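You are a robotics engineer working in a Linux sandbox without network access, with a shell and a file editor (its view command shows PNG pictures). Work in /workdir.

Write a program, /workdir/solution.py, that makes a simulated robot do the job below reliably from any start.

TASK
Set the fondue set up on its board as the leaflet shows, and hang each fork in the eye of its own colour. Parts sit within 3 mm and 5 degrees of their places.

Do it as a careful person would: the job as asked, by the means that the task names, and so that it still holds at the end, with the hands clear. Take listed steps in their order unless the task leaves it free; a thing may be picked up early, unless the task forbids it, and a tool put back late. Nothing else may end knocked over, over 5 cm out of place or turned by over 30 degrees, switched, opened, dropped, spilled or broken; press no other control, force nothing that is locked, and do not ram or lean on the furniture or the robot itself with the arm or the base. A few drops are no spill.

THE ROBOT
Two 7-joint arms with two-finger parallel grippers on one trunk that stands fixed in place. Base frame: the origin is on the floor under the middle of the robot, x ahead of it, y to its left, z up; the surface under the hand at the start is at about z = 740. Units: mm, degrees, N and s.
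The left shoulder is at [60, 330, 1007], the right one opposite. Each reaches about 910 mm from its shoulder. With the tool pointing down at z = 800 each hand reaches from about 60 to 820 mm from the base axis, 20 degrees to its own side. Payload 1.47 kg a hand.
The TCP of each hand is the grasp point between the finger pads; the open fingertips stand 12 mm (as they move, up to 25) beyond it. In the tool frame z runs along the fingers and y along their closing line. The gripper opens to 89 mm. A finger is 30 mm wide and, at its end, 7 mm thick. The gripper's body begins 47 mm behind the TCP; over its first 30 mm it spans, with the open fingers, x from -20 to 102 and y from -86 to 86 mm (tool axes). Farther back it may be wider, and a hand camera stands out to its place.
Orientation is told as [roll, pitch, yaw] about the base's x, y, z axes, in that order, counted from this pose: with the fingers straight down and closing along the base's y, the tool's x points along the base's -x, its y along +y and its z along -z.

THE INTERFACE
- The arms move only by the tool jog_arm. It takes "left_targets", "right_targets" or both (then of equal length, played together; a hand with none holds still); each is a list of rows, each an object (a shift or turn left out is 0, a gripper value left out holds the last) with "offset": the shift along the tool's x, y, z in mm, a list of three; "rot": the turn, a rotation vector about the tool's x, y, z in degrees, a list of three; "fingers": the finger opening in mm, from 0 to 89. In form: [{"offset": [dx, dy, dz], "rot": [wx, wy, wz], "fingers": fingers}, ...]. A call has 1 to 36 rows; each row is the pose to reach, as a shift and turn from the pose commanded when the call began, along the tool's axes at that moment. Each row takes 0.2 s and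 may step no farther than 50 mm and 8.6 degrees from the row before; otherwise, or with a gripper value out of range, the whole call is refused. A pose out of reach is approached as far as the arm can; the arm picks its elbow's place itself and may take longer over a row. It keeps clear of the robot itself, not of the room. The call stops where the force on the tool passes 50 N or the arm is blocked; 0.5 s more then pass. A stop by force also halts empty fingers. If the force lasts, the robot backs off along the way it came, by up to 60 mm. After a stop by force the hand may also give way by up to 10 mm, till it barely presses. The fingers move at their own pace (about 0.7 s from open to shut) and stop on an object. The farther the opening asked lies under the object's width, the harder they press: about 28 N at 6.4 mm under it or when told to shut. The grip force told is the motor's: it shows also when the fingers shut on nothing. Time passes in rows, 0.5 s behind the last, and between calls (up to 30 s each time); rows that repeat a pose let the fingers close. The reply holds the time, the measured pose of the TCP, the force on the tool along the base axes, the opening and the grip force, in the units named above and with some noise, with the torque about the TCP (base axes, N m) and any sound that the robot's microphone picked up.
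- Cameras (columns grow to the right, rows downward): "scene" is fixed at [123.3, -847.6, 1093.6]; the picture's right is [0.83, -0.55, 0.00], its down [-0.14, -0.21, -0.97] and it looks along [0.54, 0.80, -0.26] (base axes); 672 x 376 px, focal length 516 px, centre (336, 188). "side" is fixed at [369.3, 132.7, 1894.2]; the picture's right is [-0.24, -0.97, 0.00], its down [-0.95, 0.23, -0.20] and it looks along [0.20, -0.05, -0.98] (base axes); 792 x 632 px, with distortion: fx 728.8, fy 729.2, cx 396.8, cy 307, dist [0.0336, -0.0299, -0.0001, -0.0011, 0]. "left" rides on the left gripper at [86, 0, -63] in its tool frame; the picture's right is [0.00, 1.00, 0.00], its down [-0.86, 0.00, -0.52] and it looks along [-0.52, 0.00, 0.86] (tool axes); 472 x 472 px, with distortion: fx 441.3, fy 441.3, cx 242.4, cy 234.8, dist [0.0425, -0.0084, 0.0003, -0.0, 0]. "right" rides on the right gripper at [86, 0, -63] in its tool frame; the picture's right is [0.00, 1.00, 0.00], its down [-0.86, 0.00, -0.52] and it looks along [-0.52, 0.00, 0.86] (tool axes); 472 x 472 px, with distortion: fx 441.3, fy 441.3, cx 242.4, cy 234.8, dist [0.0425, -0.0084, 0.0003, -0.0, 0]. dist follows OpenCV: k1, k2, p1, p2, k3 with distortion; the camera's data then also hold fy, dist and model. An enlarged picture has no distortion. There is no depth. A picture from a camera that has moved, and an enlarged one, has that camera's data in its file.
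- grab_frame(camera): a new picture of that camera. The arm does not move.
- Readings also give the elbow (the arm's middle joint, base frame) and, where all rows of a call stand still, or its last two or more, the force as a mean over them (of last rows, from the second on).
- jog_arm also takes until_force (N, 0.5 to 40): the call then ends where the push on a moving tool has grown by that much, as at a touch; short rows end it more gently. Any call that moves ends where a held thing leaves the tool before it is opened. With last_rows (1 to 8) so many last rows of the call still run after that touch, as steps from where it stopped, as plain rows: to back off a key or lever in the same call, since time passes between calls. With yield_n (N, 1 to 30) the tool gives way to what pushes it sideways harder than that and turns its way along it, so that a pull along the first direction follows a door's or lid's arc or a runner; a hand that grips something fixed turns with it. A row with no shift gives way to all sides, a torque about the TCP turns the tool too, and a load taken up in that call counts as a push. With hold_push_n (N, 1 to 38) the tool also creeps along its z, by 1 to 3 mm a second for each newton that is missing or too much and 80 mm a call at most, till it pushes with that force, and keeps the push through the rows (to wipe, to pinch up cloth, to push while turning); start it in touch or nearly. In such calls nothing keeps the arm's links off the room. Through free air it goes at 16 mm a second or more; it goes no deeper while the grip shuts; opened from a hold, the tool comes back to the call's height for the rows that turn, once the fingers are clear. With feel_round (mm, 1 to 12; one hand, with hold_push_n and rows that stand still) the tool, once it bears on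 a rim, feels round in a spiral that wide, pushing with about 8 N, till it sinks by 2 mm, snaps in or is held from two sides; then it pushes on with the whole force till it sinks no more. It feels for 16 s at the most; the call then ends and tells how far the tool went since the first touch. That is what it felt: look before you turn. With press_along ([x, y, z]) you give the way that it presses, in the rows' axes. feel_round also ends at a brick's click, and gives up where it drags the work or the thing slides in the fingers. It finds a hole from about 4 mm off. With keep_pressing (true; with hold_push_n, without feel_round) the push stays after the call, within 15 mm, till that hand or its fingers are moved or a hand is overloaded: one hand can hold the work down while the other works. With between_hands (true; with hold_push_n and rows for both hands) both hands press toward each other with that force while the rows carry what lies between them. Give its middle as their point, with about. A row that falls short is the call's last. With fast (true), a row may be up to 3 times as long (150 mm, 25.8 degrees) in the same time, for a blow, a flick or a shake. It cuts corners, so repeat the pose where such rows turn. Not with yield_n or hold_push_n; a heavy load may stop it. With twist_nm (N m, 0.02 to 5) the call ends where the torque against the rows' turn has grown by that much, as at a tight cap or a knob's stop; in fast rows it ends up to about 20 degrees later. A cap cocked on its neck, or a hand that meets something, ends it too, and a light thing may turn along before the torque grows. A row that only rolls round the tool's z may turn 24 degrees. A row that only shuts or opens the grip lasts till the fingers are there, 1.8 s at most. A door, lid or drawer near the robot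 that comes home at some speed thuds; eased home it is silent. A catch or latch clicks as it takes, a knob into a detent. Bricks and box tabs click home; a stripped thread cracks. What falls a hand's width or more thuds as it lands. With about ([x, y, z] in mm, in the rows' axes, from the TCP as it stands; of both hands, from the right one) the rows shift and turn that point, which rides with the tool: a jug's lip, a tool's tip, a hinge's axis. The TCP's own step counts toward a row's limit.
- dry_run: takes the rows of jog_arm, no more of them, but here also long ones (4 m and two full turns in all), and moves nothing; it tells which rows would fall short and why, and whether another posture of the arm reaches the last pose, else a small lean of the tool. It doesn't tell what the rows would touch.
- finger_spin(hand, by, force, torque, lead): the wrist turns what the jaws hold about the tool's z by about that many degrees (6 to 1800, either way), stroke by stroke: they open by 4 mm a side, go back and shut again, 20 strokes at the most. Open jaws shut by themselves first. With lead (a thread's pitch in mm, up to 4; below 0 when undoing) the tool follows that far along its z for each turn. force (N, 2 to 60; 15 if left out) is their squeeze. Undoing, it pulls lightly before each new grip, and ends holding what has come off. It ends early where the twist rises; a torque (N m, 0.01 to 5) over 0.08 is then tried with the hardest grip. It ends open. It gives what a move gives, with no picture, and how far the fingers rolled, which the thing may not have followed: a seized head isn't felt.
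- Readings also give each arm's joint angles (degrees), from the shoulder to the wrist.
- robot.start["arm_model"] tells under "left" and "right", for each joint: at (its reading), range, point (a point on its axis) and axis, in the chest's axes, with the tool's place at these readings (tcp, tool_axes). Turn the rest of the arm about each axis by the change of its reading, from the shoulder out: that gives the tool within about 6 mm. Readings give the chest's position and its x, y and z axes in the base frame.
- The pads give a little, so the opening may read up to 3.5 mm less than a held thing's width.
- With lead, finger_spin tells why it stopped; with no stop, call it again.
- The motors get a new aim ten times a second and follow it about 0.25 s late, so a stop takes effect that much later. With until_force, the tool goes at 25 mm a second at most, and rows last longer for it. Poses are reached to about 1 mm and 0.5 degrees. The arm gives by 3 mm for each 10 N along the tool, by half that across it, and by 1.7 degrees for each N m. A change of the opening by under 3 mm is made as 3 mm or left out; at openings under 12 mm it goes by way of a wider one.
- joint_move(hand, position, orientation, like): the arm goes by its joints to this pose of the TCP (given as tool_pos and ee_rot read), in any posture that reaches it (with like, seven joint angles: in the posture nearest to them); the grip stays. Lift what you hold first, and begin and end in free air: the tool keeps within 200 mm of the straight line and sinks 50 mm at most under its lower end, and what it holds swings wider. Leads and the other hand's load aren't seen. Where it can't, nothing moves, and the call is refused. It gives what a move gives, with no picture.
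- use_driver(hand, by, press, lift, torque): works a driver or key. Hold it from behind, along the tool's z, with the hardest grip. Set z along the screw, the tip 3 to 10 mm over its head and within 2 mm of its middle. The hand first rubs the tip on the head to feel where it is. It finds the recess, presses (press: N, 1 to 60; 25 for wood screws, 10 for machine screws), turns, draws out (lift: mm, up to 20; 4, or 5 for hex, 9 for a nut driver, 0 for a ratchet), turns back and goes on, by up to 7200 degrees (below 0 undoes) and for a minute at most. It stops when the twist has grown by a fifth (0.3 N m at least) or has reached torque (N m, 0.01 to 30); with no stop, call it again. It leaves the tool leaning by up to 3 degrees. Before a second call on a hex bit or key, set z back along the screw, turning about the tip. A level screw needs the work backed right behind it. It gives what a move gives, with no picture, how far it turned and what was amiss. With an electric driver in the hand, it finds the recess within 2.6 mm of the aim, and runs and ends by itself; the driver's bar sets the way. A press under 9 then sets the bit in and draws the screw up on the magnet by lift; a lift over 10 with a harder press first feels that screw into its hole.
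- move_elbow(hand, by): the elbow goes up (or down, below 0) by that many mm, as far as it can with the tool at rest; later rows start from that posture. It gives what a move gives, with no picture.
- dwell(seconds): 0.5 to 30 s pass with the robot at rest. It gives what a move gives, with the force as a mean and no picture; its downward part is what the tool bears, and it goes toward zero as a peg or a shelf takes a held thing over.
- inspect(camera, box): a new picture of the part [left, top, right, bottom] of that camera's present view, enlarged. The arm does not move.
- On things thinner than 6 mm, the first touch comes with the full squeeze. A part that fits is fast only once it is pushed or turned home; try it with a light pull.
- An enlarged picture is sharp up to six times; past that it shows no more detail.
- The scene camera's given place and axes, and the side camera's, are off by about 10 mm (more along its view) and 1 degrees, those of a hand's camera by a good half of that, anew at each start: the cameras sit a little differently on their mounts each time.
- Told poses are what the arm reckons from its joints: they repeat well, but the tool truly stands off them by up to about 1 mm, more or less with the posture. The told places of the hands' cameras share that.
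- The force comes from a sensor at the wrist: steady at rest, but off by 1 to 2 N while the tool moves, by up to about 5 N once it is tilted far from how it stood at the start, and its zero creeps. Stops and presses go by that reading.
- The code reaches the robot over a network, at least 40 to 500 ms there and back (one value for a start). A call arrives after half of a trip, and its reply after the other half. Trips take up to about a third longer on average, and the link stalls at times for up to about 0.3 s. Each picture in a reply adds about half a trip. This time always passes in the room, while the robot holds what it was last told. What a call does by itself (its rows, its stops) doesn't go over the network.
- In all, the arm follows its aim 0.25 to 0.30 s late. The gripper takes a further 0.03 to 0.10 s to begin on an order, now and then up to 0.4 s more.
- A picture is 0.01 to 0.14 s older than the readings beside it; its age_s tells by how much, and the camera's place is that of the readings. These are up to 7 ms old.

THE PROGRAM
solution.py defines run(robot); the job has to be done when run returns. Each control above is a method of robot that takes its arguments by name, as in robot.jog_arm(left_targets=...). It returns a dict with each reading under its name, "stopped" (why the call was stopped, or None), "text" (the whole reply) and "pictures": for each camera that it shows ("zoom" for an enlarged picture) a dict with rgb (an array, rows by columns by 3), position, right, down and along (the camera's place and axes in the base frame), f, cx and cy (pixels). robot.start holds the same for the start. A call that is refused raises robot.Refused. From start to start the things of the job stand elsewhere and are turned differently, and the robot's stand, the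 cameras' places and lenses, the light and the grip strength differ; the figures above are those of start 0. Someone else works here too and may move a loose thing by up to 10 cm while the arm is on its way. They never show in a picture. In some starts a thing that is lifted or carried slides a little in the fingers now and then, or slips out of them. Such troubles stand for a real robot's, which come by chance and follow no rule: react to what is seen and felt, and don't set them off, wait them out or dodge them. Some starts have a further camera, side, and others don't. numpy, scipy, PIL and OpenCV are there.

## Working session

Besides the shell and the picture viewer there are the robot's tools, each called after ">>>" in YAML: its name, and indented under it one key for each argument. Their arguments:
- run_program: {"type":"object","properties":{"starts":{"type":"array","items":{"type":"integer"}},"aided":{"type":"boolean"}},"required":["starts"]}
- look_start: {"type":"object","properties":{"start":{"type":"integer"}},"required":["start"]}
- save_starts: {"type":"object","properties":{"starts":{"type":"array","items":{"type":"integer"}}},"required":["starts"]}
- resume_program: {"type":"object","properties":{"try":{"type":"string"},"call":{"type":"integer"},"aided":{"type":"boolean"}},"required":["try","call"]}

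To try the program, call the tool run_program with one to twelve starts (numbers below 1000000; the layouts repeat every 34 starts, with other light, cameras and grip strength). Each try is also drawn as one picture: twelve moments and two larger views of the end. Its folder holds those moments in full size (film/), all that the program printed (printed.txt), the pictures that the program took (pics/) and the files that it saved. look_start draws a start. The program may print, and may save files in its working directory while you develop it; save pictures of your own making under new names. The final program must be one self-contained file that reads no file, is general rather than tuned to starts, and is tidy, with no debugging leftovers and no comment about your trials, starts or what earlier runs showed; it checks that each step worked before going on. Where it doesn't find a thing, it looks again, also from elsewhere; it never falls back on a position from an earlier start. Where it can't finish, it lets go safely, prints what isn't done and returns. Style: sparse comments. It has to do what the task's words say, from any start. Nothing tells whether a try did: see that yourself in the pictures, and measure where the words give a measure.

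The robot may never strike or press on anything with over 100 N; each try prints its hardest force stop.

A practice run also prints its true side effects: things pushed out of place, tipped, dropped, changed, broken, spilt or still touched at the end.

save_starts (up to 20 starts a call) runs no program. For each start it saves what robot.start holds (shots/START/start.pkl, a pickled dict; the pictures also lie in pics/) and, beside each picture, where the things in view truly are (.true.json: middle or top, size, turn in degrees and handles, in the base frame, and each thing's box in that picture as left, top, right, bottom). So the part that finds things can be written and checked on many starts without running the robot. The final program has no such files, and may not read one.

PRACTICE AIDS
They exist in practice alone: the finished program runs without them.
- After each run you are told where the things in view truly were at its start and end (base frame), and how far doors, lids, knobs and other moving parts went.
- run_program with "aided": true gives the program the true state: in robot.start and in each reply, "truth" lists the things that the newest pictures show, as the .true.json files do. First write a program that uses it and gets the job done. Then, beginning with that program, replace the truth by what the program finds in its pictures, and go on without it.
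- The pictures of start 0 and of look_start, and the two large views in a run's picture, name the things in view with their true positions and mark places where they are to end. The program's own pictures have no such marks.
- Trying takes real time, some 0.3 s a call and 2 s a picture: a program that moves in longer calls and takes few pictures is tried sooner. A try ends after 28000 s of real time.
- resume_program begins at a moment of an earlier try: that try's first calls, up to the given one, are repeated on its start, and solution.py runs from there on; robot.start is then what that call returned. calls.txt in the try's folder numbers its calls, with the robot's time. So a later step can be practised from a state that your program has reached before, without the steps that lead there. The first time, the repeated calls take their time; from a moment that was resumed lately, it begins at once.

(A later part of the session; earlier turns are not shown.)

```bash
cd /workdir; wc -l solution.py src/*.py; cat src/a_base.py src/b_arm.py
```

```text
  2225 solution.py
   141 src/a_base.py
   375 src/b_arm.py
   483 src/c_vision.py
   126 src/d_shapes.py
   244 src/e_things.py
   856 src/f_job.py
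  4450 total
"""Sets up the fondue set on its board and hangs each fork in the eye of its colour.

Lengths are in mm and angles in degrees. Poses are 4 x 4 matrices in the base frame.
"""
import itertools
from contextlib import suppress
from copy import copy
from dataclasses import dataclass, field, replace
from functools import cache, cached_property, partial

import cv2
import numpy as np
from scipy.optimize import least_squares
from scipy.spatial.transform import Rotation

TABLE = 740.0


class Setback(Exception):
    """A step did not work; it may be tried again."""


class OutOfReach(Setback):
    """An arm does not get where it should; it has not touched anything."""


class DeadEnd(Setback):
    """Trying again is unlikely to help."""


# ---------------------------------------------------------------- poses

def frame(position=(0, 0, 0), rotation=None):
    pose = np.eye(4)
    pose[:3, 3] = position
    if rotation is not None:
        pose[:3, :3] = rotation
    return pose


def shift(x=0.0, y=0.0, z=0.0):
    return frame((x, y, z))


def turn(axis, angle):
    c, s = np.cos(np.radians(angle)), np.sin(np.radians(angle))
    i, j = {"x": (1, 2), "y": (2, 0), "z": (0, 1)}[axis]
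    pose = np.eye(4)
    pose[i, i], pose[i, j], pose[j, i], pose[j, j] = c, -s, s, c
    return pose


def nudge(sixes):
    """The pose for a shift and a rotation vector, or a stack of poses for a stack of them."""
    poses = np.tile(np.eye(4), sixes.shape[:-1] + (1, 1))
    poses[..., :3, :3] = Rotation.from_rotvec(sixes[..., 3:], degrees=True).as_matrix()
    poses[..., :3, 3] = sixes[..., :3]
    return poses


def as_six(pose):
    return np.r_[pose[:3, 3], Rotation.from_matrix(pose[:3, :3]).as_rotvec(degrees=True)]


def standing(x, y, z, yaw=0.0):
    return shift(x, y, z) @ turn("z", yaw)


def pointing(bearing, tilt):
    """Fingers down, then tilted towards the bearing; the camera is on that side."""
    return turn("z", bearing) @ turn("y", -tilt) @ turn("x", 180)


def at_height(pose, z):
    return shift(z=z - pose[2, 3]) @ pose


def inverse(pose):
    return np.linalg.inv(pose)


def apply(pose, points):
    return np.asarray(points, float) @ np.swapaxes(pose[..., :3, :3], -1, -2) + pose[..., None, :3, 3]


def yaw_of(pose):
    return np.degrees(np.arctan2(-pose[0, 1], pose[1, 1]))


def lean_of(pose):
    return np.degrees(np.arccos(np.clip(pose[2, 2], -1, 1)))


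def lies(pose):
    return lean_of(pose) > 40


def unrolled(pose):
    """The pose turned about its own z so that its x points as far up as it can."""
    return pose @ turn("z", np.degrees(np.arctan2(pose[2, 1], pose[2, 0])))


def turned_like(place, pose, period):
    """The place, in that one of its equal turns that is nearest to the pose."""
    swing = yaw_of(pose) - yaw_of(place)
    return place @ turn("z", swing - wrap(swing, period) if period else swing)


def wrap(angle, period=360.0):
    return (angle + period / 2) % period - period / 2


def length(vectors):
    return np.linalg.norm(vectors, axis=-1)


def unit(vectors):
    return vectors / (length(vectors)[..., None] + 1e-9)


def apart(a, b):
    six = as_six(inverse(a) @ b)
    return length(six[:3]), length(six[3:])


def offset(a, b):
    """Level distance between two poses."""
    return length(a[:2, 3] - b[:2, 3])


def between(a, b, shares):
    """Poses on the straight way from a to b; both may be stacks of poses."""
    shares = np.asarray(shares, float)[:, None]
    spin = Rotation.from_matrix(np.swapaxes(a[..., :3, :3], -1, -2) @ b[..., :3, :3]).as_rotvec()
    spins = spin[..., None, :] * shares
    poses = np.zeros(spins.shape[:-1] + (4, 4))
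    turns = Rotation.from_rotvec(spins.reshape(-1, 3)).as_matrix().reshape(spins.shape + (3,))
    poses[..., :3, :3] = a[..., None, :3, :3] @ turns
    poses[..., 3] = a[..., None, :, 3] + (b - a)[..., None, :, 3] * shares
    return poses


# ---------------------------------------------------------------- arms

FINGERS_DOWN = np.diag([-1.0, 1.0, -1.0])
AMPLE = 30.0  # a margin beyond this earns a plan nothing more
FINGER_BALLS = 12


def fingertip(opening):
    """How far the fingertips stand beyond the TCP."""
    return np.interp(opening, (0, 12, 30, 47, 60, 75, 89), (24.1, 24.8, 24.4, 23.1, 20.8, 17.1, 12.4))


def tool_balls(opening):
    """Balls (x, y, z, radius) that cover the gripper; the fingers' come first."""
    tip, half = fingertip(opening), opening / 2
    finger = ((11.5, 3.5, 4, 4), (8, 7, 21, 8), (6, 11, 42, 11))
    balls = [(i * x, j * (half + y), tip - z, r) for x, y, z, r in finger for i in (1, -1) for j in (1, -1)]
    balls += [(0, j * (30 + 0.42 * opening), -62, 21) for j in (1, -1)]
    balls += [(0, 0, -68, 22), (0, 28, -105, 38), (0, -28, -105, 38), (-42, 0, -100, 30),
              (88, 0, -66, 22), (56, 0, -98, 16), (0, 0, -165, 48), (0, 0, -240, 52)]
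    return np.array(balls)


def prism(pose, top, radius=0.0, half=(0.0, 0.0), lean=0.0):
    """An obstacle that rises from the table: a rounded rectangle, which may lean along its x."""
    return np.array([pose[0, 3], pose[1, 3], np.radians(yaw_of(pose)), *half, radius, top, lean])


def rod(a, b, radius, top):
    way = (b - a)[:2]
    return np.array([*(a + b)[:2] / 2, np.arctan2(way[1], way[0]), length(way) / 2, 0, radius, top, 0])


def grown(obstacles, wider, higher=0.0):
    return [obstacle + (0, 0, 0, 0, 0, wider, higher, 0) for obstacle in obstacles]


def room_gaps(centres, radii, obstacles):
    x, y, z = np.moveaxis(centres.astype(np.float32), -1, 0)
    gaps = np.full(x.shape, 500, np.float32)
    for cx, cy, yaw, half_x, half_y, radius, top, lean in np.float32(obstacles):
        c, s, dx, dy = np.cos(yaw), np.sin(yaw), x - cx, y - cy
        u = np.abs(c * dx + s * dy - lean * (np.clip(z, TABLE, top) - TABLE)) - half_x
        v = np.abs(c * dy - s * dx) - half_y
        side = np.hypot(np.maximum(u, 0), np.maximum(v, 0)) - radius
        gaps = np.minimum(gaps, np.hypot(np.maximum(side, 0), np.maximum(z - top, 0)))
    return gaps - radii


def tool_gap(poses, opening, obstacles):
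    """Clearance of the gripper. The fingers are meant to come near things, and so count less."""
    balls = tool_balls(opening)
    centres = apply(poses, balls[:, :3])
    gaps = room_gaps(centres, balls[:, 3], obstacles)
    body = np.minimum(gaps, centres[..., 2] - balls[:, 3] - TABLE)[..., FINGER_BALLS:]
    return np.minimum(4 * gaps[..., :FINGER_BALLS].min(-1), 1.5 * body.min(-1))


def segment_gaps(points, a, b):
    along = np.clip(((points - a) * (b - a)).sum(-1) / ((b - a) ** 2).sum(-1), 0, 1)
    return length(points - a - along[..., None] * (b - a))


class Chain:
    """The joints of one arm; every method takes a batch of postures (radians)."""

    def __init__(self, model, chest):
        self.zero = np.radians(model["at"])
        self.low, self.high = np.radians(model["range"]).T
        self.points = apply(chest, model["point"])
        self.axes = unit(np.array(model["axis"]) @ chest[:3, :3].T)
        self.tool = chest @ frame(model["tcp"], Rotation.from_matrix(np.transpose(model["tool_axes"])).as_matrix())
        self.skews = [np.cross(np.eye(3), axis) for axis in self.axes]

    def forward(self, q):
        spin, move = np.tile(np.eye(3), (len(q), 1, 1)), np.zeros((len(q), 3))
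        axes, joints = np.zeros((2, len(q), 7, 3))
        for i, skew in enumerate(self.skews):
            axes[:, i], joints[:, i] = spin @ self.axes[i], spin @ self.points[i] + move
            angle = (q[:, i] - self.zero[i])[:, None, None]
            spin = spin @ (np.eye(3) + np.sin(angle) * skew + (1 - np.cos(angle)) * (skew @ skew))
            move = joints[:, i] - spin @ self.points[i]
        poses = np.tile(np.eye(4), (len(q), 1, 1))
        poses[:, :3, :3], poses[:, :3, 3] = spin @ self.tool[:3, :3], spin @ self.tool[:3, 3] + move
        jacobians = np.concatenate([np.cross(axes, poses[:, None, :3, 3] - joints) / 1000, axes], 2)
        return poses, np.swapaxes(jacobians, 1, 2), joints

    def solve(self, q, goals, steps):
        """Least joint motion towards the goals, which is also how the arm follows rows."""
        for _ in range(steps):
            poses, jac, _ = self.forward(q)
            spins = goals[..., :3, :3] @ np.swapaxes(poses[:, :3, :3], 1, 2)
            error = np.c_[(goals[..., :3, 3] - poses[:, :3, 3]) / 1000, Rotation.from_matrix(spins).as_rotvec()]
            back = np.swapaxes(jac, 1, 2)
            step = (back @ np.linalg.solve(jac @ back + 1e-5 * np.eye(6), error[..., None]))[..., 0]
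            q = np.clip(q + step / np.maximum(1, np.abs(step).max(1, keepdims=True) / 0.5), self.low, self.high)
        return q, length(error) < 2e-3

    def limb_balls(self, joints):
        elbow, wrist = joints[:, 3:4], joints[:, 4:5]
        shares = np.array([0, 0.3, 0.55, 0.8, 1])[:, None]
        return elbow + (wrist - elbow) * shares, np.array([62, 70, 60, 45, 50.0])

    def own_gap(self, poses, joints, balls):
        """Clearance of the wrist, the gripper and its load from the rest of this arm."""
        limbs, radii = self.limb_balls(joints)
        centres = np.concatenate([apply(poses, balls[:, :3]), limbs[:, 3:]], 1)
        radii = np.r_[balls[:, 3], radii[3:]]
        shoulder = joints[:, :1]
        foot = segment_gaps(centres, shoulder - (0, 0, 300), shoulder) - radii - 68
        upper = segment_gaps(centres, shoulder, joints[:, 2:3]) - radii - 55
        fore = segment_gaps(centres, joints[:, 3:4], joints[:, 4:5]) - radii - 42
        fore = fore[:, :-2][:, balls[:, 2] > -150]
        return np.minimum(np.minimum(foot, upper).min(1), fore.min(1))

    def margin(self, q, opening, obstacles):
        poses, jac, joints = self.forward(q)
        limits = np.degrees(np.minimum(q - self.low, self.high - q).min(1))
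        ease = np.sqrt(np.abs(np.linalg.eigvalsh(jac @ np.swapaxes(jac, 1, 2))[:, 0]))
        limbs, radii = self.limb_balls(joints)
        room = room_gaps(limbs, radii, obstacles).min(1)
        above = (limbs[..., 2] - radii).min(1) - TABLE - 80
        own = self.own_gap(poses, joints, tool_balls(opening))
        return np.min([2.5 * limits, 450 * ease, room - 10, above, own], 0)


@dataclass
class Plan:
    hand: "Hand"
    choice: object
    posture: np.ndarray
    margin: float = 0.0
    score: float = 0.0


class Hand:
    """One arm with its gripper and camera."""

    def __init__(self, robot, readings, name):
        self.robot, self.readings, self.name = robot, readings, name
        self.side = 1 if name == "left" else -1
        chest = frame(readings["chest position"], np.transpose(readings["chest axes"]))
        self.chain = Chain(readings["arm_model"][name], chest)
        self.shoulder = self.chain.points[0]
        self.aim = self.pose
        self.opening = self.gap
        self.width = 0.0  # of what it is meant to hold
        self.mount = np.eye(4)
        self.balance = np.ones(3, np.float32)
        self.other = None

    @property
    def pose(self):
        spin = Rotation.from_euler("xyz", self.readings[f"{self.name}_ee_rot"], degrees=True).as_matrix()
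        return frame(self.readings[f"{self.name}_tool_pos"], spin @ FINGERS_DOWN)

    @property
    def posture(self):
        return np.radians(self.readings[f"{self.name}_joint angles"])

    @property
    def gap(self):
        return self.readings[f"{self.name}_finger_gap"]

    @property
    def busy(self):
        return self.opening == 0

    @property
    def pinches(self):
        return self.busy and self.gap > 1.5

    @property
    def holds(self):
        return self.pinches and abs(self.gap - self.width) < 4.5

    def bearing(self, pose):
        return np.degrees(np.arctan2(pose[1, 3] - self.shoulder[1], pose[0, 3] - self.shoulder[0]))

    def call(self, control, **arguments):
        try:
            reply = getattr(self.robot, control)(**arguments)
        except self.robot.Refused as refusal:
            raise Setback(f"{control} was refused: {refusal}") from None
        self.readings.update({key: value for key, value in reply.items() if key.startswith(("left_", "right_"))})
        return reply

    def follow(self, poses, **options):
        """Runs through the poses; gives why it stopped, or None."""
        size = 36 if options else 22
        for first in range(0, len(poses), size):
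            batch = poses[first:first + size]
            sixes = [as_six(inverse(self.aim) @ pose) for pose in batch]
            rows = [{"offset": six[:3].tolist(), "rot": six[3:].tolist()} for six in sixes]
            stopped = self.call("jog_arm", **{f"{self.name}_targets": rows}, **options)["stopped"]
            self.aim = batch[-1]
            if stopped:
                self.aim = self.pose
                return stopped
        return None

    def move(self, *goals, pace=40.0):
        """Straight moves through free air."""
        poses = [self.aim]
        for goal in goals:
            distance, angle = apart(poses[-1], goal)
            count = int(1.3 * max(distance / pace, angle / min(8, pace / 4))) + 1
            shares = np.arange(1, count + 1) / count
            poses += list(between(poses[-1], goal, shares - 0.045 * np.sin(2 * np.pi * shares)))
        stopped = self.follow(poses[1:] + [poses[-1]] * 2)
        distance, angle = apart(self.pose, goals[-1])
        if stopped:
            raise Setback(stopped)
        if distance > 6 or angle > 3:
            self.aim = self.pose
            raise OutOfReach(f"the {self.name} hand fell short by {distance:.0f} mm and {angle:.0f} degrees")
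        self.aim = between(self.aim, self.pose, [0.3])[0]

    def feel(self, goal, force, pace=2.0):
        """A slow straight move that ends at a touch; tells whether it touched."""
        distance, angle = apart(self.aim, goal)
        count = int(max(distance / pace, angle / 2)) + 1
        poses = list(between(self.aim, goal, np.arange(1, count + 1) / count))
        return self.follow(poses + [goal] * 2, until_force=force) is not None

    def look(self, box=None):
        if box is None:
            return View(self.call("grab_frame", camera=self.name)["pictures"][self.name], self)
        return View(self.call("inspect", camera=self.name, box=box)["pictures"]["zoom"], self)

    def fingers(self, opening):
        self.opening = float(np.clip(opening, 0, 89))
        self.call("jog_arm", **{f"{self.name}_targets": [{"fingers": self.opening}]})

    def seeds(self, goals):
        """Postures from which to search for each goal: the elbow swung both ways, the wrist both ways."""
        bearings = np.arctan2(goals[:, 1, 3] - self.shoulder[1], goals[:, 0, 3] - self.shoulder[0])
        rolls = bearings - np.arctan2(goals[:, 1, 0], goals[:, 0, 0])
        shapes = [(-0.9 * swing, -0.2, swing, 1.9, flip, 1.1 if flip == 0 else -0.8, flip)
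                  for swing in (0, 0.6, -0.6, 1.3, -1.3) for flip in (0, 2.6, -2.6)]
        q = np.tile(shapes, (len(goals), 1, 1))
        q[..., 0] += bearings[:, None]
        q[..., 6] = wrap(q[..., 6] + rolls[:, None], 2 * np.pi)
        return np.concatenate([np.clip(q, self.chain.low, self.chain.high),
                               np.tile(self.posture, (len(goals), 1, 1))], 1)

    def rate(self, paths, opening, obstacles):
        """For each path of poses: the best posture to begin with, and the least margin along it."""
        seeds = self.seeds(paths[:, 0])
        owner = np.repeat(np.arange(len(paths)), seeds.shape[1])
        first, reached = self.chain.solve(seeds.reshape(-1, 7), paths[owner, 0], 16)
        q, margins = first.copy(), np.where(reached, AMPLE, -1.0)
        for step in range(paths.shape[1]):
            live = margins > 0
            if not live.any():
                break
            q[live], reached = self.chain.solve(q[live], paths[owner[live], step], 4)
            here = np.where(reached, self.chain.margin(q[live], opening, obstacles), -1)
            margins[live] = np.minimum(margins[live], here)
        detour = length(first - self.posture) + 2 * np.abs(first[:, 2]) + np.abs(first[:, 4])
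        best = (margins - 0.8 * detour).reshape(len(paths), -1).argmax(1) + np.arange(len(paths)) * seeds.shape[1]
        return first[best], margins[best], 0.8 * detour[best]

    def way_gap(self, q, load, obstacles, brink):
        poses, _, joints = self.chain.forward(q)
        balls = np.vstack([tool_balls(max(self.opening, self.gap)), load])
        limbs, radii = self.chain.limb_balls(joints)
        centres, radii = np.concatenate([apply(poses, balls[:, :3]), limbs], 1), np.r_[balls[:, 3], radii]
        room = np.minimum(room_gaps(centres, radii, obstacles), centres[..., 2] - radii - TABLE - 60)
        headroom = np.maximum(1330 - centres[..., 2], 620 - centres[..., 0]) + 60 - radii
        other = (length(centres[:, :, None] - self.other.balls()[:, :3]) - self.other.balls()[:, 3]).min(2) - radii
        over = apply(poses, load[:, :3])[..., 0].min(1, initial=1000) - brink
        return np.min([*np.min([room, headroom, other], 2), over, self.chain.own_gap(poses, joints, balls) + 20], 0)

    def balls(self):
        poses, _, joints = self.chain.forward(self.posture[None])
        tool, (limbs, radii) = tool_balls(89)[FINGER_BALLS - 4:], self.chain.limb_balls(joints)
        return np.vstack([np.c_[apply(poses[0], tool[:, :3]), tool[:, 3]], np.c_[limbs[0], radii],
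                          np.r_[self.shoulder, 80], np.r_[joints[0, :3:2].mean(0), 70]])

    def prisms(self):
        """What the other arm has to keep out of; an arm that is not busy will make way."""
        limbs = [prism(shift(x, y), z + radius, radius) for x, y, z, radius in self.balls()] if self.busy else []
        return limbs + [prism(frame(self.shoulder), self.shoulder[2] + 200, 110)]

    def way_up(self, q, *surroundings):
        """How far the tool has to rise from this posture to be in free air, and the posture there."""
        lifts = np.arange(0, 161, 20)
        goals = np.array([shift(z=lift) for lift in lifts]) @ self.chain.forward(q[None])[0]
        postures, reached = self.chain.solve(np.tile(q, (len(lifts), 1)), goals, 8)
        merits = np.minimum(self.way_gap(postures, *surroundings), 35) - lifts / 20
        best = (merits - 1000 * ~reached).argmax()
        return lifts[best], postures[best]

    def travel(self, goal, obstacles, load=np.zeros((0, 4)), brink=0.0):
        """Goes by the joints, round the obstacles, to a posture or the free air over it; loads stay over the table."""
        lift = self.way_up(self.posture, load, obstacles, brink)[0]
        if lift:
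            with suppress(OutOfReach):
                self.move(shift(z=lift) @ self.aim)
        start, goal, shares = self.posture, self.way_up(goal, load, obstacles, brink)[1], np.linspace(0, 1, 13)[:, None]
        wanted = min(40, self.way_gap(np.array([start, goal]), load, obstacles, brink).min() - 4)
        random = np.random.default_rng(0)
        routes = []
        for spread in (0, 0.25, 0.5, 0.8):
            vias = (start + goal) / 2 + spread * random.normal(size=(90 if spread else 1, 7))
            vias = np.clip(vias, self.chain.low + 0.1, self.chain.high - 0.1)[:, None]
            ways = np.concatenate([start + (vias - start) * shares, vias + (goal - vias) * shares[1:]], 1)
            gaps = self.way_gap(ways.reshape(-1, 7), load, obstacles, brink).reshape(len(ways), -1).min(1)
            lengths = length(np.diff(ways, axis=1)).sum(1)
            routes += [(min(gap, wanted), -far, way) for gap, far, way in zip(gaps, lengths, ways)]
            gap, _, way = max(routes, key=lambda route: route[:2])
            if gap >= wanted:
                break
        if gap < min(15, wanted):
            raise OutOfReach(f"the {self.name} arm has no free way")
        self.hop(way)

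    def hop(self, way):
        poses = self.chain.forward(way)[0]
        line = np.linspace(0, 1, len(way))[:, None]
        straight = np.abs(way - way[0] - (way[-1] - way[0]) * line).max() < 0.03
        bulge = segment_gaps(poses[:, :3, 3], poses[0, :3, 3], poses[-1, :3, 3] + 0.01).max()
        sag = min(poses[0, 2, 3], poses[-1, 2, 3]) - poses[:, 2, 3].min()
        if len(way) < 3 or (straight and bulge < 90 and sag < 25):
            angles = Rotation.from_matrix(poses[-1, :3, :3] @ FINGERS_DOWN).as_euler("xyz", degrees=True)
            try:
                stopped = self.call("joint_move", hand=self.name, position=poses[-1, :3, 3].tolist(),
                                    orientation=angles.tolist(), like=np.degrees(way[-1]).tolist())["stopped"]
            except Setback:
                if len(way) < 3:
                    return self.move(poses[-1])
            else:
                self.aim = self.pose if stopped else poses[-1]
                if stopped:
                    raise Setback(stopped)
                return
        self.hop(way[:len(way) // 2 + 1])
        self.hop(way[len(way) // 2:])


def worth(margin):
    return np.minimum(margin, AMPLE) - 2 * np.maximum(0, 10 - margin)


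def choose(options, steps, opening, obstacles):
    """The best plan among options (cost, hand, choice, key poses); None if none will do."""
    best = None
    for hand in dict.fromkeys(option[1] for option in options):
        own = [option for option in options if option[1] is hand]
        keys = np.array([option[3] for option in own])
        stretch = length(apply(keys, [(0, 0, -247)])[..., 0, :] - hand.shoulder).max(1)
        near = np.flatnonzero(stretch < 720)
        if not len(near):
            continue
        keys = keys[near]
        legs = [between(keys[:, i], keys[:, i + 1], np.arange(1, n + 1) / n) for i, n in enumerate(steps)]
        paths = np.concatenate([keys[:, :1]] + legs, 1)
        around = obstacles + hand.other.prisms()
        gaps = tool_gap(paths, opening, around).min(1)
        costs = np.array([own[i][0] for i in near])
        hopes = worth(gaps) + worth((716 - stretch[near]) * 1.2) - costs
        order = [i for i in np.argsort(-hopes, kind="stable") if gaps[i] > 2]
        for first in range(0, min(len(order), 320), 40):
            batch = order[first:first + 40]
            if best and best.score + 6 >= hopes[batch[0]]:
                break
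            postures, margins, detours = hand.rate(paths[batch], opening, around)
            for i, posture, margin, detour in zip(batch, postures, margins, detours):
                score = worth(gaps[i]) + worth(margin) - costs[i] - detour
                if margin > 2 and (best is None or score > best.score):
                    best = Plan(hand, own[near[i]][2], posture, min(margin, gaps[i]), score)
    return best
```

```bash
cd /workdir; cat src/f_job.py
```

```text
# ---------------------------------------------------------------- the job

# Where a camera stands to look over the table: x, y to the hand's own side, tilt of the tool.
STATIONS = [(480, 440, 33), (600, 430, 48), (600, 100, 48), (480, 100, 33)]
MORE_STATIONS = [(420, 270, 28), (450, 600, 36), (600, 560, 52), (630, 270, 52), (540, 0, 36)]
UNSEEN_ROOM = [prism(shift(650), TABLE + 170, half=(500, 900))]
LOOK_BACK = 70.0
BOARD_DISTANCE = 310.0


@dataclass
class Finding:
    seen: Sighting
    looks: Shape
    board: np.ndarray
    views: list


class Room:
    """What is known of the table, and the looking that keeps it true."""

    def __init__(self, robot):
        readings = dict(robot.start)
        self.hands = left, right = Hand(robot, readings, "left"), Hand(robot, readings, "right")
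        left.other, right.other = right, left
        self.parked, self.things = set(), []
        self.board = self.leaflet = None
        self.slat = None  # as it was laid out
        self.brink = 0.0  # x of the table's front edge
        self.surveyed = self.board_in_doubt = self.slat_in_doubt = False

    def pose_of(self, thing):
        return thing.pose if thing.sits is None else self.board @ thing.sits

    def fixtures(self):
        board, behind = self.board, self.leaflet @ shift(250)
        return [prism(board @ shift(-100), TABLE + BOARD_TOP, half=(155, 85)), prism(board, TABLE + EYE_TOP, 47),
                prism(behind, TABLE + 265, half=(250, 210), lean=LEAFLET_LEAN),
                *[prism(board @ shift(*at), TABLE + 38, 11) for at in SOCKETS]]

    def obstacles(self, but=None):
        if self.leaflet is None:
            return UNSEEN_ROOM
        obstacles = self.fixtures() + ([] if self.surveyed else [prism(shift(650), TABLE + 90, half=(500, 900))])
        for thing in self.things:
            obstacles += thing.holder
            if thing is not but and self.pose_of(thing) is not None:
                bears = thing.sits is not None and thing.kind.radius > 10
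                obstacles += thing.kind.prisms(self.pose_of(thing), 10 if bears else 0)
        return obstacles

    def placed(self, board):
        return [(thing.kind.shape, board @ thing.sits) for thing in self.things if thing.sits is not None]

    def scene(self):
        """The edges of the board and of all that is in place on it."""
        scene = BOARD_EDGES
        for shape, pose in self.placed(np.eye(4)):
            scene = scene.joined(shape, pose)
        return scene

    def go(self, plan, load=np.zeros((0, 4))):
        if plan is None:
            raise OutOfReach("no arm gets there")
        if not plan.hand.other.busy:
            self.park(plan.hand.other)
        self.parked.discard(plan.hand)
        plan.hand.travel(plan.posture, self.obstacles(), load, self.brink)

    def park(self, hand):
        if hand not in self.parked:
            pose = shift(330, hand.side * 560, 1080) @ pointing(hand.side * 20, 10)
            plan = choose([(0, hand, None, [pose, pose])], [1], 89, self.obstacles())
            if plan is None:
                raise Setback(f"the {hand.name} hand has no place to wait")
            hand.travel(plan.posture, self.obstacles())
            self.parked.add(hand)

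    def view_from(self, options):
        """A picture from the best of the options (cost, hand, pose) that an arm gets to."""
        options = [(cost, hand, pose, [shift(z=40) @ pose, pose]) for cost, hand, pose in options]
        for _ in range(3):
            plan = choose(options, [1], 89, grown(self.obstacles(), 15, 15))
            if plan is None:
                break
            with suppress(OutOfReach):
                self.go(plan)
                if plan.hand.opening < 80:
                    plan.hand.fingers(89)
                plan.hand.move(plan.choice)
                return plan.hand.look()
            options = [option for option in options
                       if option[1] is not plan.hand or apart(option[2], plan.choice)[1] > 20]
        raise OutOfReach("no camera gets there")

    def viewpoints(self, target, distance, hands, bearing, tilt):
        return [(0.12 * abs(swing - bearing) + 0.35 * abs(lean - tilt) + 30 * (1 - near) + 4 * (hand in self.parked),
                 hand, viewpoint(target, pointing(hand.bearing(frame(target)) + swing, lean), near * distance))
                for hand in hands or self.hands for swing in range(-75, 76, 15)
                for lean in (10, 22, 33, 45, 58) for near in (1, 0.85)]

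    def view_of(self, target, distance, hands=None, bearing=0, tilt=33):
        return self.view_from(self.viewpoints(target, distance, hands, bearing, tilt))

    def station_views(self, stations):
        for hand in sorted(self.hands, key=lambda hand: hand in self.parked):
            for x, y, tilt in stations:
                poses = [shift(x - back, hand.side * y, 1180) @ pointing(0, tilt) @ frame(-CAMERA[:3, 3])
                         for back in (0, 30, 60)]
                with suppress(OutOfReach):
                    yield self.view_from([(8 * i, hand, pose) for i, pose in enumerate(poses)])

    def views_round(self, hints):
        for distance, hint in itertools.product((300, 420), hints):
            with suppress(OutOfReach):
                yield self.view_of((*hint[:2, 3], TABLE + 20), distance)

    def survey(self):
        views = list(self.station_views(STATIONS))
        for hand in self.hands:
            hand.balance = np.median([white_balance(view) for view in views if view.hand is hand], 0)
        self.find_board(views)
        self.find_leaflet(views)
        for hand in sorted(self.hands, key=lambda hand: hand in self.parked):
            self.calibrate(hand)
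            hand.mount = hand.mount @ squint([view for view in views if view.hand is hand], BOARD_DISTANCE)
        self.find_leaflet(views)
        self.brink = table_edge(views)
        self.things = fondue_set(self.board)
        self.identify(views)
        if any(thing.pose is None for thing in self.things):
            self.identify(views + list(self.station_views(MORE_STATIONS)))
        legs = [thing for thing in self.things if thing.looks is LEG_IN_BLOCK]
        for leg, pose in zip(legs, sorted((leg.pose for leg in legs), key=lambda pose: offset(pose, self.board))):
            self.note(leg, pose, leg.looks, views)
        self.surveyed = True

    def find_board(self, views):
        """Searches the views, and then from elsewhere, for the board with all that is in place on it."""
        looks = replace(self.scene(), paint=BOARD.paint)
        further = ([view] for view in self.station_views(MORE_STATIONS[::-1] + STATIONS))
        for batch in itertools.chain([views], further):
            sightings = [seen for view in batch for seen in search(view, looks, shift(z=TABLE), 2)]
            best = max(sightings, key=lambda seen: seen.quality, default=None)
            if best and best.quality > 0.55:
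                self.board = best.pose
                return
        raise Setback("the board is not to be seen")

    def board_view(self, hands=None, bearing=0, tilt=33):
        return self.view_of(apply(self.board, [(-85, 0, 80)])[0], BOARD_DISTANCE, hands, bearing, tilt)

    def refind_board(self, thing):
        """The thing may be lying in its place, so what it would hide there does not count."""
        view, others = self.board_view(), [(thing.kind.shape, self.board @ thing.place)]
        if self.track_board(view, 12, others).edges < 0.5:
            self.find_board([view])
        views = [self.board_view(bearing=bearing) for bearing in (-45, 45)]
        others = [(thing.kind.shape, self.board @ thing.place)]
        board = self.follow_board(views[-1], 12, others)
        self.board = refine(views, BOARD, board, level(BOARD, 3, 1), board @ shift(-100), others + self.placed(board))
        self.board_in_doubt = False

    def find_leaflet(self, views):
        behind = shift(self.board[0, 3] + 180, self.board[1, 3], TABLE)
        stages = [((160, 330, 24), (10, 15, 4)), ((12, 20, 4), (2, 4, 1))]
        self.leaflet = best_painted(views, LEAFLET, behind, stages)[0]

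    def calibrate(self, hand):
        """Finds how the camera sits on this hand, from several views of the board."""
        for _ in range(4):
            views, poses = [], []
            for bearing, tilt in ((0, 33), (60, 33), (0, 58), (-60, 33), (0, 10)):
                view = self.board_view([hand], bearing, tilt)
                seen = track(view, BOARD, self.board, level(BOARD, 22, 4, 12), (10, 10, 10, 1, 1, 3))
                if seen.edges < 0.5:
                    self.find_board([view])
                    break
                views.append(view)
                poses.append(seen.pose)
            else:
                board, correction, misfit = calibrate(views, BOARD, poses, self.board)
                if misfit < 1.3:
                    self.board, hand.mount = board, hand.mount @ correction
                    return
        raise Setback(f"the {hand.name} camera's views of the board disagree")

    def track_board(self, view, span, others):
        spread = level(BOARD, span / 2, span / 8)
        return track(view, self.scene(), self.board, level(BOARD, span, span / 4), spread, view.middle, others, 120)

    def follow_board(self, view, span, others):
        seen = self.track_board(view, span, others)
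        if seen.edges < 0.36:
            self.board_in_doubt = True
            raise Setback("the board has been moved")
        return seen.pose

    def measure_board(self, view, others):
        """Where a picture shows the board. In the end only its own edges count, as the parts on it have play."""
        board = self.follow_board(view, 6, others)
        if offset(board @ inverse(self.board) @ view.middle, view.middle) > 3.5:
            self.board, self.board_in_doubt = board, True
        return refine([view], BOARD, board, level(BOARD, 1, 0.4), view.middle, others + self.placed(board))

    def weighed(self, board, kind):
        """Between what was known of the board and what is seen now; a wide part hides much of it."""
        return between(self.board, board, [0.4 if kind.radius > 60 else 0.8])[0]

    def taken(self):
        return self.fixtures() + [prism for thing in self.things if self.pose_of(thing) is not None
                                  for prism in thing.kind.prisms(self.pose_of(thing))]

    def oriented(self, views, kind, pose, margin=0.0):
        """The pose; or, of a lying rod, the pose end for end if the pictures show it so."""
        if not (kind.rod and lies(pose)):
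            return pose
        pivot, ways = shift(z=kind.centre), []
        for swing in (0, 180):
            poses = np.array([pose @ pivot @ turn("x", swing + angle) @ inverse(pivot) for angle in range(-3, 4)])
            scores = sum(view.edge_score(poses, *view.facing(kind.rod.tail, poses[3], 2), 1.5) for view in views)
            overhangs = kind.axis(poses[3], 2)[:, 0].min() < self.brink - 30
            ways.append((scores.max() - 0.5 * overhangs, poses[scores.argmax()]))
        return ways[1][1] if ways[1][0] > ways[0][0] + margin else pose

    def identify(self, views):
        """Gives each thing that is not yet in sight the best free sighting of its kind, as it is laid out."""
        missing, found = [thing for thing in self.things if thing.pose is None], []
        for kind, view in itertools.product(dict.fromkeys(thing.kind for thing in missing), views):
            rest, looks = kind.rests[0]
            for seen in search(view, looks, rest, 5 if kind.shape is LEG else 2, self.taken()):
                pose = self.oriented(views, kind, seen.pose)
                found.append((0.6 * agreement(views, looks, pose).quality + 0.4 * seen.quality, kind, pose, looks))
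        for score, kind, pose, looks in sorted(found, key=lambda entry: -entry[0]):
            thing = next((thing for thing in missing if thing.kind is kind and thing.pose is None), None)
            if thing and score > 0.6 and room_gaps(pose[None, :3, 3] + (0, 0, 5), 0, self.taken())[0] > 3:
                self.note(thing, pose, looks, views)

    def note(self, thing, pose, looks, views):
        """Records where a loose thing is, and what it rests on."""
        thing.pose, thing.looks = pose, looks
        if looks is LEG_IN_BLOCK:
            thing.holder = [prism(pose, TABLE + 25, 28)]
        elif thing.kind.hangs and not self.surveyed:
            thing.holder = [rod(*apply(pose, ends), radius, TABLE + top) for ends, radius, top in RACK_PARTS]
        elif thing.kind.shape is RING and (thing.holder or not self.surveyed):
            with suppress(Setback):
                slat = self.find_slat(views, pose, 91)
                thing.holder = [prism(slat, TABLE + 12, half=(60, 19))]
                self.slat = slat if self.slat is None else self.slat

    def find_slat(self, views, near, span):
        stages = [((span, span, 90), (7, 7, 9)), ((6, 6, 8), (2, 2, 2))]
        slat, score = best_painted(views, SLAT, shift(*near[:2, 3], TABLE), stages, self.brink + 15)
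        if score < 0.72:
            raise Setback("the slat is not to be seen")
        return slat

    def rests(self, thing):
        return thing.kind.rests + [(shift(z=TABLE + thing.place[2, 3]), thing.kind.shape.bare)]

    def find(self, thing, hints):
        """Looks for a thing until there is no doubt; if doubt remains, the likeliest finding is taken."""
        best, trust = None, 0.0
        for finding in filter(None, self.findings(thing, hints)):
            seated = thing.kind.rod is not None and thing.fits(finding.seen.pose, finding.board)
            let_downs = sum(offset(finding.seen.pose, pose) < 15 for pose in thing.blanks)
            merit = (finding.seen.edges + 0.1 * seated) * 0.85 ** max(let_downs - 1, 0)
            if merit > trust:
                best, trust = finding, merit
            if trust > thing.kind.sure:
                break
        if best is None:
            raise DeadEnd("it is not to be seen")
        if not thing.settle(best.seen.pose, best.board):
            self.note(thing, best.seen.pose, best.looks, best.views)

    def findings(self, thing, hints):
        """Examines the thing's place, what may be it round the hints, and then what may be it all over the table."""
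        kind, place, tried = thing.kind, self.board @ thing.place, []
        if any(offset(hint, place) < 110 for hint in hints):
            with suppress(OutOfReach):
                yield self.examine(thing, [(turned_like(place, hints[-1], kind.period), kind.shape.bare)])
        for view in itertools.chain(self.views_round(hints), self.station_views(STATIONS + MORE_STATIONS)):
            guesses = self.guesses(thing, view)
            for middle in [kind.middle(pose) for pose, _ in guesses[:4]]:
                if all(length(middle - other) > 30 for other in tried):
                    tried.append(middle)
                    here = [guess for guess in guesses if length(kind.middle(guess[0]) - middle) <= 30]
< truncated lines 292-581 >
...hort of it")
        hand.fingers(0)
        if grip.rough:
            hand.width = hand.gap
        if not hand.holds:
            raise Setback(f"the fingers closed to {hand.gap:.0f} mm")
        held = inverse(hand.pose) @ thing.pose
        return shift(y=inverse(grip.pose)[1, 3] - held[1, 3]) @ held

    def carry(self, hand, kind, held, way):
        """The ring goes in short stretches: once it tips between the pads, it would sweep the table."""
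        for stretch in np.split(way, (1, 2, 4, 6) if kind.shape is RING else ()):
            hand.move(*stretch @ inverse(held), pace=25)
            if not hand.holds:
                raise Setback("it has slipped")
            if kind.shape is RING and trails(hand.look(), kind, held):
                self.withdraw(hand)
                raise Setback("it has tipped between the pads")

    def measure_held(self, view, kind, held):
        """Where the held thing is; it may have slid between the pads."""
        shape, pads = kind.shape.bare, view.tool @ shift(z=16)
        span, spread = (2, 1.5, 2, 0, 0, 0), np.array([1, 1, 1, 0.4, 1.2, 0.4])
        if kind.period:  # pinched at its rim, it droops and swings
            span, spread = (0, 0, 2, 4, 0, 6), np.array([0.5, 1, 1, 2.5, 1.2, 3])
        firm = track(view, shape, view.tool @ held, span, spread, pads, lever=50).pose
        spread = np.maximum(spread, (3, 0, 3, 0, 3, 0))
        slid = track(view, shape, firm, (13, 0, 13, 0, 14, 0), spread, pads, lever=50).pose
        merit, doubt = partial(view.evidence, shape, par=0.1), 0.07 * len(view.outline(shape, firm)[0])
        if kind.rod:
            slid = swung(view, kind, slid, merit)
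        behind = [(Backdrop(view.facing(self.scene(), self.board, 2)[0]), self.board)]
        return slid if merit(slid, behind) > merit(firm, behind) + doubt else firm

    def measure_fork(self, view, kind, held, board):
        """The handle's end shows where a held fork is, but only an enlarged picture of the rest how it leans."""
        pads, spread = view.tool @ shift(z=16), (3, 1, 3, 0.4, 1, 0.4)
        squared = held @ turn("z", yaw_of(inverse(held)))  # two flats of the handle lie on the pads
        pose = track(view, FORK_END, view.tool @ squared, (13, 0, 13, 0, 0, 0), spread, pads).pose
        ends = view.project(kind.axis(pose, 2))
        half = np.ptp(ends, axis=0).max() / 2 + 52
        middle = np.clip(ends.mean(0) - (0, 8), half, view.size - half)
        close = view.hand.look(np.r_[middle - half, middle + half].astype(int).tolist())
        pose = track(close, FORK_END, pose, (1, 0.5, 1, 0, 0, 0), spread, pads).pose
        ray = unit(kind.axis(pose, 2)[1] - close.camera[:3, 3])
        merit = partial(close.evidence, FORK_BODY, others=[(EYE_RIMS, board)], step=0.35, par=0.1)
        fits = [swung(close, kind, shift(*depth * ray) @ pose, merit) for depth in range(-9, 10, 3)]
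        pose = max(fits, key=lambda fit: close.evidence(kind.shape, fit, [(EYE_RIMS, board)]) + merit(fit))
        needed = np.clip(0.3 * len(close.outline(FORK_BODY, pose)[0]), 10, 28)
        if merit(pose, others=()) < needed or judge(close, FORK_END, pose).edges < 0.45:
            raise Setback("it cannot be made out between the pads")
        return close, pose

    def sight(self, hand, thing, held, board=None):
        """Measures the held thing, in the tool's frame, and the board with one look."""
        kind, view = thing.kind, hand.look()
        if kind.hangs:
            close, pose = self.measure_fork(view, kind, held, self.board if board is None else board)
        else:
            close, pose = view, self.measure_held(view, kind, held)
        seen = inverse(view.tool) @ pose
        others = [(kind.shape, pose)]
        if board is None:
            return seen, self.measure_board(view, others)
        span, spread = level(BOARD, 2 * kind.hangs, 0), level(BOARD, 0.5, 0.1)
        return seen, track(close, BOARD_EDGES, board, span, spread, close.middle, others + self.placed(board)).pose

    def witness(self, hand, thing, held):
        """Measures the held pot against the board with the other hand's camera, which sees more of it."""
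        kind, pose, arm = thing.kind, hand.pose @ held, [(Balls(hand.balls()), np.eye(4))]
        others, marks = arm + [(self.scene(), self.board)], [apply(pose, points) for _, points in POT.bare.paint]
        options = [(cost + sum(40 * hidden(points, tool @ CAMERA, others).mean() for points in marks), other, tool)
                   for cost, other, tool in self.viewpoints(kind.middle(pose), 330, [hand.other], 0, 58)]
        thing.pose = pose
        try:
            view = self.view_from(options)
        finally:
            self.park(hand.other)
            thing.pose = None
        looks = POT_BODY if hidden(marks[-1], view.camera, others).mean() > 0.7 else POT.bare
        seen = judge(view, looks, locate([view], looks, pose, kind.centre, 0, others), others)
        if seen.edges < 0.65 or seen.share < 0.4:
            raise OutOfReach("the other hand has no view of it")
        if looks is POT_BODY:  # the handle is hidden, but the pads still have the same spot of the rim
            before, now = (apply(inverse(each) @ hand.pose, [(0, 0, 16)])[0] for each in (pose, seen.pose))
            seen.pose = seen.pose @ turn("z", np.degrees(np.arctan2(now[1], now[0]) - np.arctan2(before[1], before[0])))
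        board = self.measure_board(view, arm + [(looks, seen.pose)])
        return inverse(hand.pose) @ self.board @ inverse(board) @ seen.pose, self.board

    def lower(self, hand, kind, tool):
        """Goes down until the thing bears, and past a catch; gives how far above the tool's pose it ends."""
        for force in (kind.weight + 3, kind.weight + 8):
            stages = [(kind.engage - 25, 1.5), (8, 5)] * (kind.engage > 40) + [(-5 - force, 1.5)]
            if not any(hand.feel(shift(z=height) @ tool, force, pace)
                       for height, pace in stages if tool[2, 3] + height < hand.aim[2, 3]):
                self.board_in_doubt = True
                raise Setback("nothing bears it in its place")
            if not hand.holds:
                raise Setback("it slipped out")
            high = hand.pose[2, 3] - tool[2, 3]
            if not 2.2 < high < min(kind.engage + 1, 100):
                break
        return high

    def deliver(self, hand, thing, held):
        """Brings the held thing from above its place into it; gives its pose."""
        kind = thing.kind
        snug = min(max(kind.engage / 2, kind.engage - 7), 15)
        held, board = self.sight(hand, thing, held)
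        for attempt in range(3):
            for again in (True, False):
                goal = turned_like(self.weighed(board, kind) @ thing.place, hand.pose @ held, kind.period)
                hand.move(shift(z=kind.engage + 10) @ goal @ inverse(held), pace=25)
                if again:
                    held, board = self.sight(hand, thing, held, board)
                    hand.aim = hand.pose
                if again and kind.shape is POT:
                    with suppress(OutOfReach):
                        held, board = self.witness(hand, thing, held)
            miss = goal @ shift(*spot(120 * attempt, min(attempt, 1)))
            if self.lower(hand, kind, miss @ inverse(held)) <= snug:
                return goal
            hand.move(at_height(hand.aim, (goal @ inverse(held))[2, 3] + kind.engage + 10), pace=15)
        self.board_in_doubt = True
        raise Setback("it does not go in")

    def let_go(self, hand, thing, pose):
        hand.fingers(hand.width + 10)
        hand.move(*self.leave_keys(thing, pose, hand.aim)[1:])

    def transfer(self, thing):
        """One try at bringing a loose thing into its place, or to a spot from which that can be done."""
        kind, direct = thing.kind, self.plan_direct(thing)
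        detour = self.plan_stopover(thing) if direct is None or len(thing.misses) % 4 == 3 else None
        if not (direct or detour) and lies(thing.pose):
            detour = self.plan_rescue(thing)
        plan = detour or direct
        if plan is None:
            raise DeadEnd("no hand can take it to its place")
        hand, (grip, way, end), planned = plan.hand, plan.choice, thing.pose
        thing.misses.append((hand, planned @ grip.pose))
        thing.blanks.append(planned)
        held = self.pick(plan, thing)
        thing.blanks.clear()
        origin, thing.pose, lifted = thing.pose, None, None
        way = np.array([origin @ inverse(planned) @ way[0], *way[1:]])
        try:
            self.carry(hand, kind, held, way)
            if detour:
                self.set_down(hand, thing, end, held)
                thing.misses.clear()
                return self.find(thing, [end])
            if lies(origin):
                lifted = Plan(hand, None, hand.posture)
                self.go(self.plan_stand(hand, thing, grip), kind.balls(held))
            goal = self.deliver(hand, thing, held)
        except Setback:
            self.slat_in_doubt = self.slat is not None
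            hand.call("dwell", seconds=1)
            if hand.holds:
                self.take_back(hand, thing, held, way, lifted)
                self.set_down(hand, thing, origin, held)
            elif hand.pinches:
                self.find_room(hand, thing, held)
            raise
        self.let_go(hand, thing, goal)
        thing.placings += 1
        if kind.shape is POT or not self.verify(hand.look(), thing, goal):
            self.find(thing, [goal])

    def take_back(self, hand, thing, held, way, lifted):
        """Retraces the way of the held thing; lifted is where a rod was before it was stood up."""
        pose, clear = hand.aim @ held, self.board @ thing.place @ shift(z=thing.kind.engage + 30)
        if offset(pose, clear) < 20 and pose[2, 3] < clear[2, 3]:
            hand.move(at_height(pose, clear[2, 3]) @ inverse(held), pace=25)
        if lifted:
            self.go(lifted, thing.kind.balls(held))
        nearest = length((way - hand.aim @ held)[:, :3, 3]).argmin()
        hand.move(*way[nearest::-1] @ inverse(held), pace=25)

    def find_room(self, hand, thing, held):
        """Takes a thing that has swung between the pads over a free spot. A ring on edge is leaned right side up."""
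        lean = turn("x", -50 * np.sign(held[1, 3]) * (thing.kind.shape is RING))
        tools = [(0.5 * i, goal @ shift(z=30) @ pointing(bearing, 0) @ lean @ shift(z=-thing.kind.sweep))
                 for i, goal in enumerate(self.free_spots(thing, 0, hand.pose)) for bearing in range(-180, 180, 30)]
        options = [(cost, hand, shift(z=90) @ tool, [shift(z=90) @ tool, shift(z=-25) @ tool]) for cost, tool in tools]
        plan = choose(options, [3], hand.gap + 11, self.obstacles())
        self.go(plan, np.array([(0, 0, thing.kind.sweep, thing.kind.sweep)]))
        hand.move(plan.choice, pace=25)

    def set_down(self, hand, thing, pose, held):
        tool = pose @ inverse(held)
        hand.move(shift(z=35) @ tool, pace=25)
        hand.feel(shift(z=-14 - thing.kind.weight) @ tool, thing.kind.weight + 3)
        self.let_go(hand, thing, pose)

    def withdraw(self, hand):
        """Puts down whatever the fingers are shut on, and rises into free air."""
        if hand.busy:
            if hand.pinches:
                hand.feel(at_height(hand.aim, TABLE + 25), 6, 5)
            hand.fingers(hand.gap + 11)
        for back in (0, 50):
            with suppress(Setback):
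                pose = hand.aim @ shift(z=-back)
                return hand.move(pose, at_height(pose, max(pose[2, 3], TABLE + 250)), pace=25)

    def fit(self, thing):
        """Brings the thing into its place, with several tries; gives what is amiss, or None."""
        hints, trouble, patience = [], None, 16
        while patience > 0:
            patience -= 1
            try:
                if self.board_in_doubt:
                    self.refind_board(thing)
                if self.pose_of(thing) is None:
                    self.find(thing, hints)
                if thing.sits is None:
                    hints, trouble = [thing.pose], "it sits badly"
                    self.transfer(thing)
                if thing.sits is not None:
                    return None
            except Setback as setback:
                trouble, thing.pose = setback, None
                patience -= 3 * isinstance(setback, DeadEnd)
                for hand in set(self.hands) - self.parked:
                    hints = [hand.pose] + hints[-1:]
                    self.withdraw(hand)
        return trouble

    def put_slat_back(self):
        """A part that slips may knock the ring's slat aside; tells whether it ends where it was laid out."""
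        grips = [Grip(0.35 * tilt, pinch(bearing, tilt, 2, 11, 38), 38, 56) for bearing in (0, 180) for tilt in (0, 20)]
        slat = Thing("slat", Kind(SLAT, 63, (0, 12), 12, 0, grips, []), inverse(self.board) @ self.slat, looks=SLAT)
        next(thing for thing in self.things if thing.kind.shape is RING).holder = []
        for distance, bearing, tilt in ((340, 0, 33), (440, 0, 33), (340, 45, 58), (440, -45, 58)) * 2:
            try:
                view = self.view_of(self.slat[:3, 3], distance, None, bearing, tilt)
                if track(view, SLAT, self.slat, level(SLAT, 12, 8), level(SLAT, 3, 3)).edges > 0.55:
                    return True
                slat.pose = self.find_slat([view], self.slat, 182)
                if offset(slat.pose, self.slat) < 35 and abs(wrap(yaw_of(slat.pose) - yaw_of(self.slat), 180)) < 20:
                    return True
                plan = self.plan_carry(slat, self.slat, 180, grips)
                if plan:
                    held, (_, way, end) = self.pick(plan, slat), plan.choice
                    self.carry(plan.hand, slat.kind, held, way)
                    self.set_down(plan.hand, slat, end, held)
            except Setback:
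                for hand in set(self.hands) - self.parked:
                    self.withdraw(hand)
        return False

    def work(self):
        self.survey()
        for thing in self.things:
            trouble = self.fit(thing)
            if trouble:
                print(f"The {thing.name} is not in place: {trouble}")
                if not thing.kind.hangs:
                    break
        if self.slat_in_doubt and not self.put_slat_back():
            print("The ring's slat could not be put back.")


def run(robot):
    job = Job(robot)
    try:
        job.work()
    except Setback as setback:
        print("Stopped:", setback)
    for hand in sorted(job.hands, key=lambda hand: hand in job.parked):
        with suppress(Setback):
            job.park(hand)
    undone = [thing.name for thing in job.things if thing.sits is None] if job.things else ["everything"]
    print("Not done: " + ", ".join(undone) if undone else "The fondue set is up.")
```

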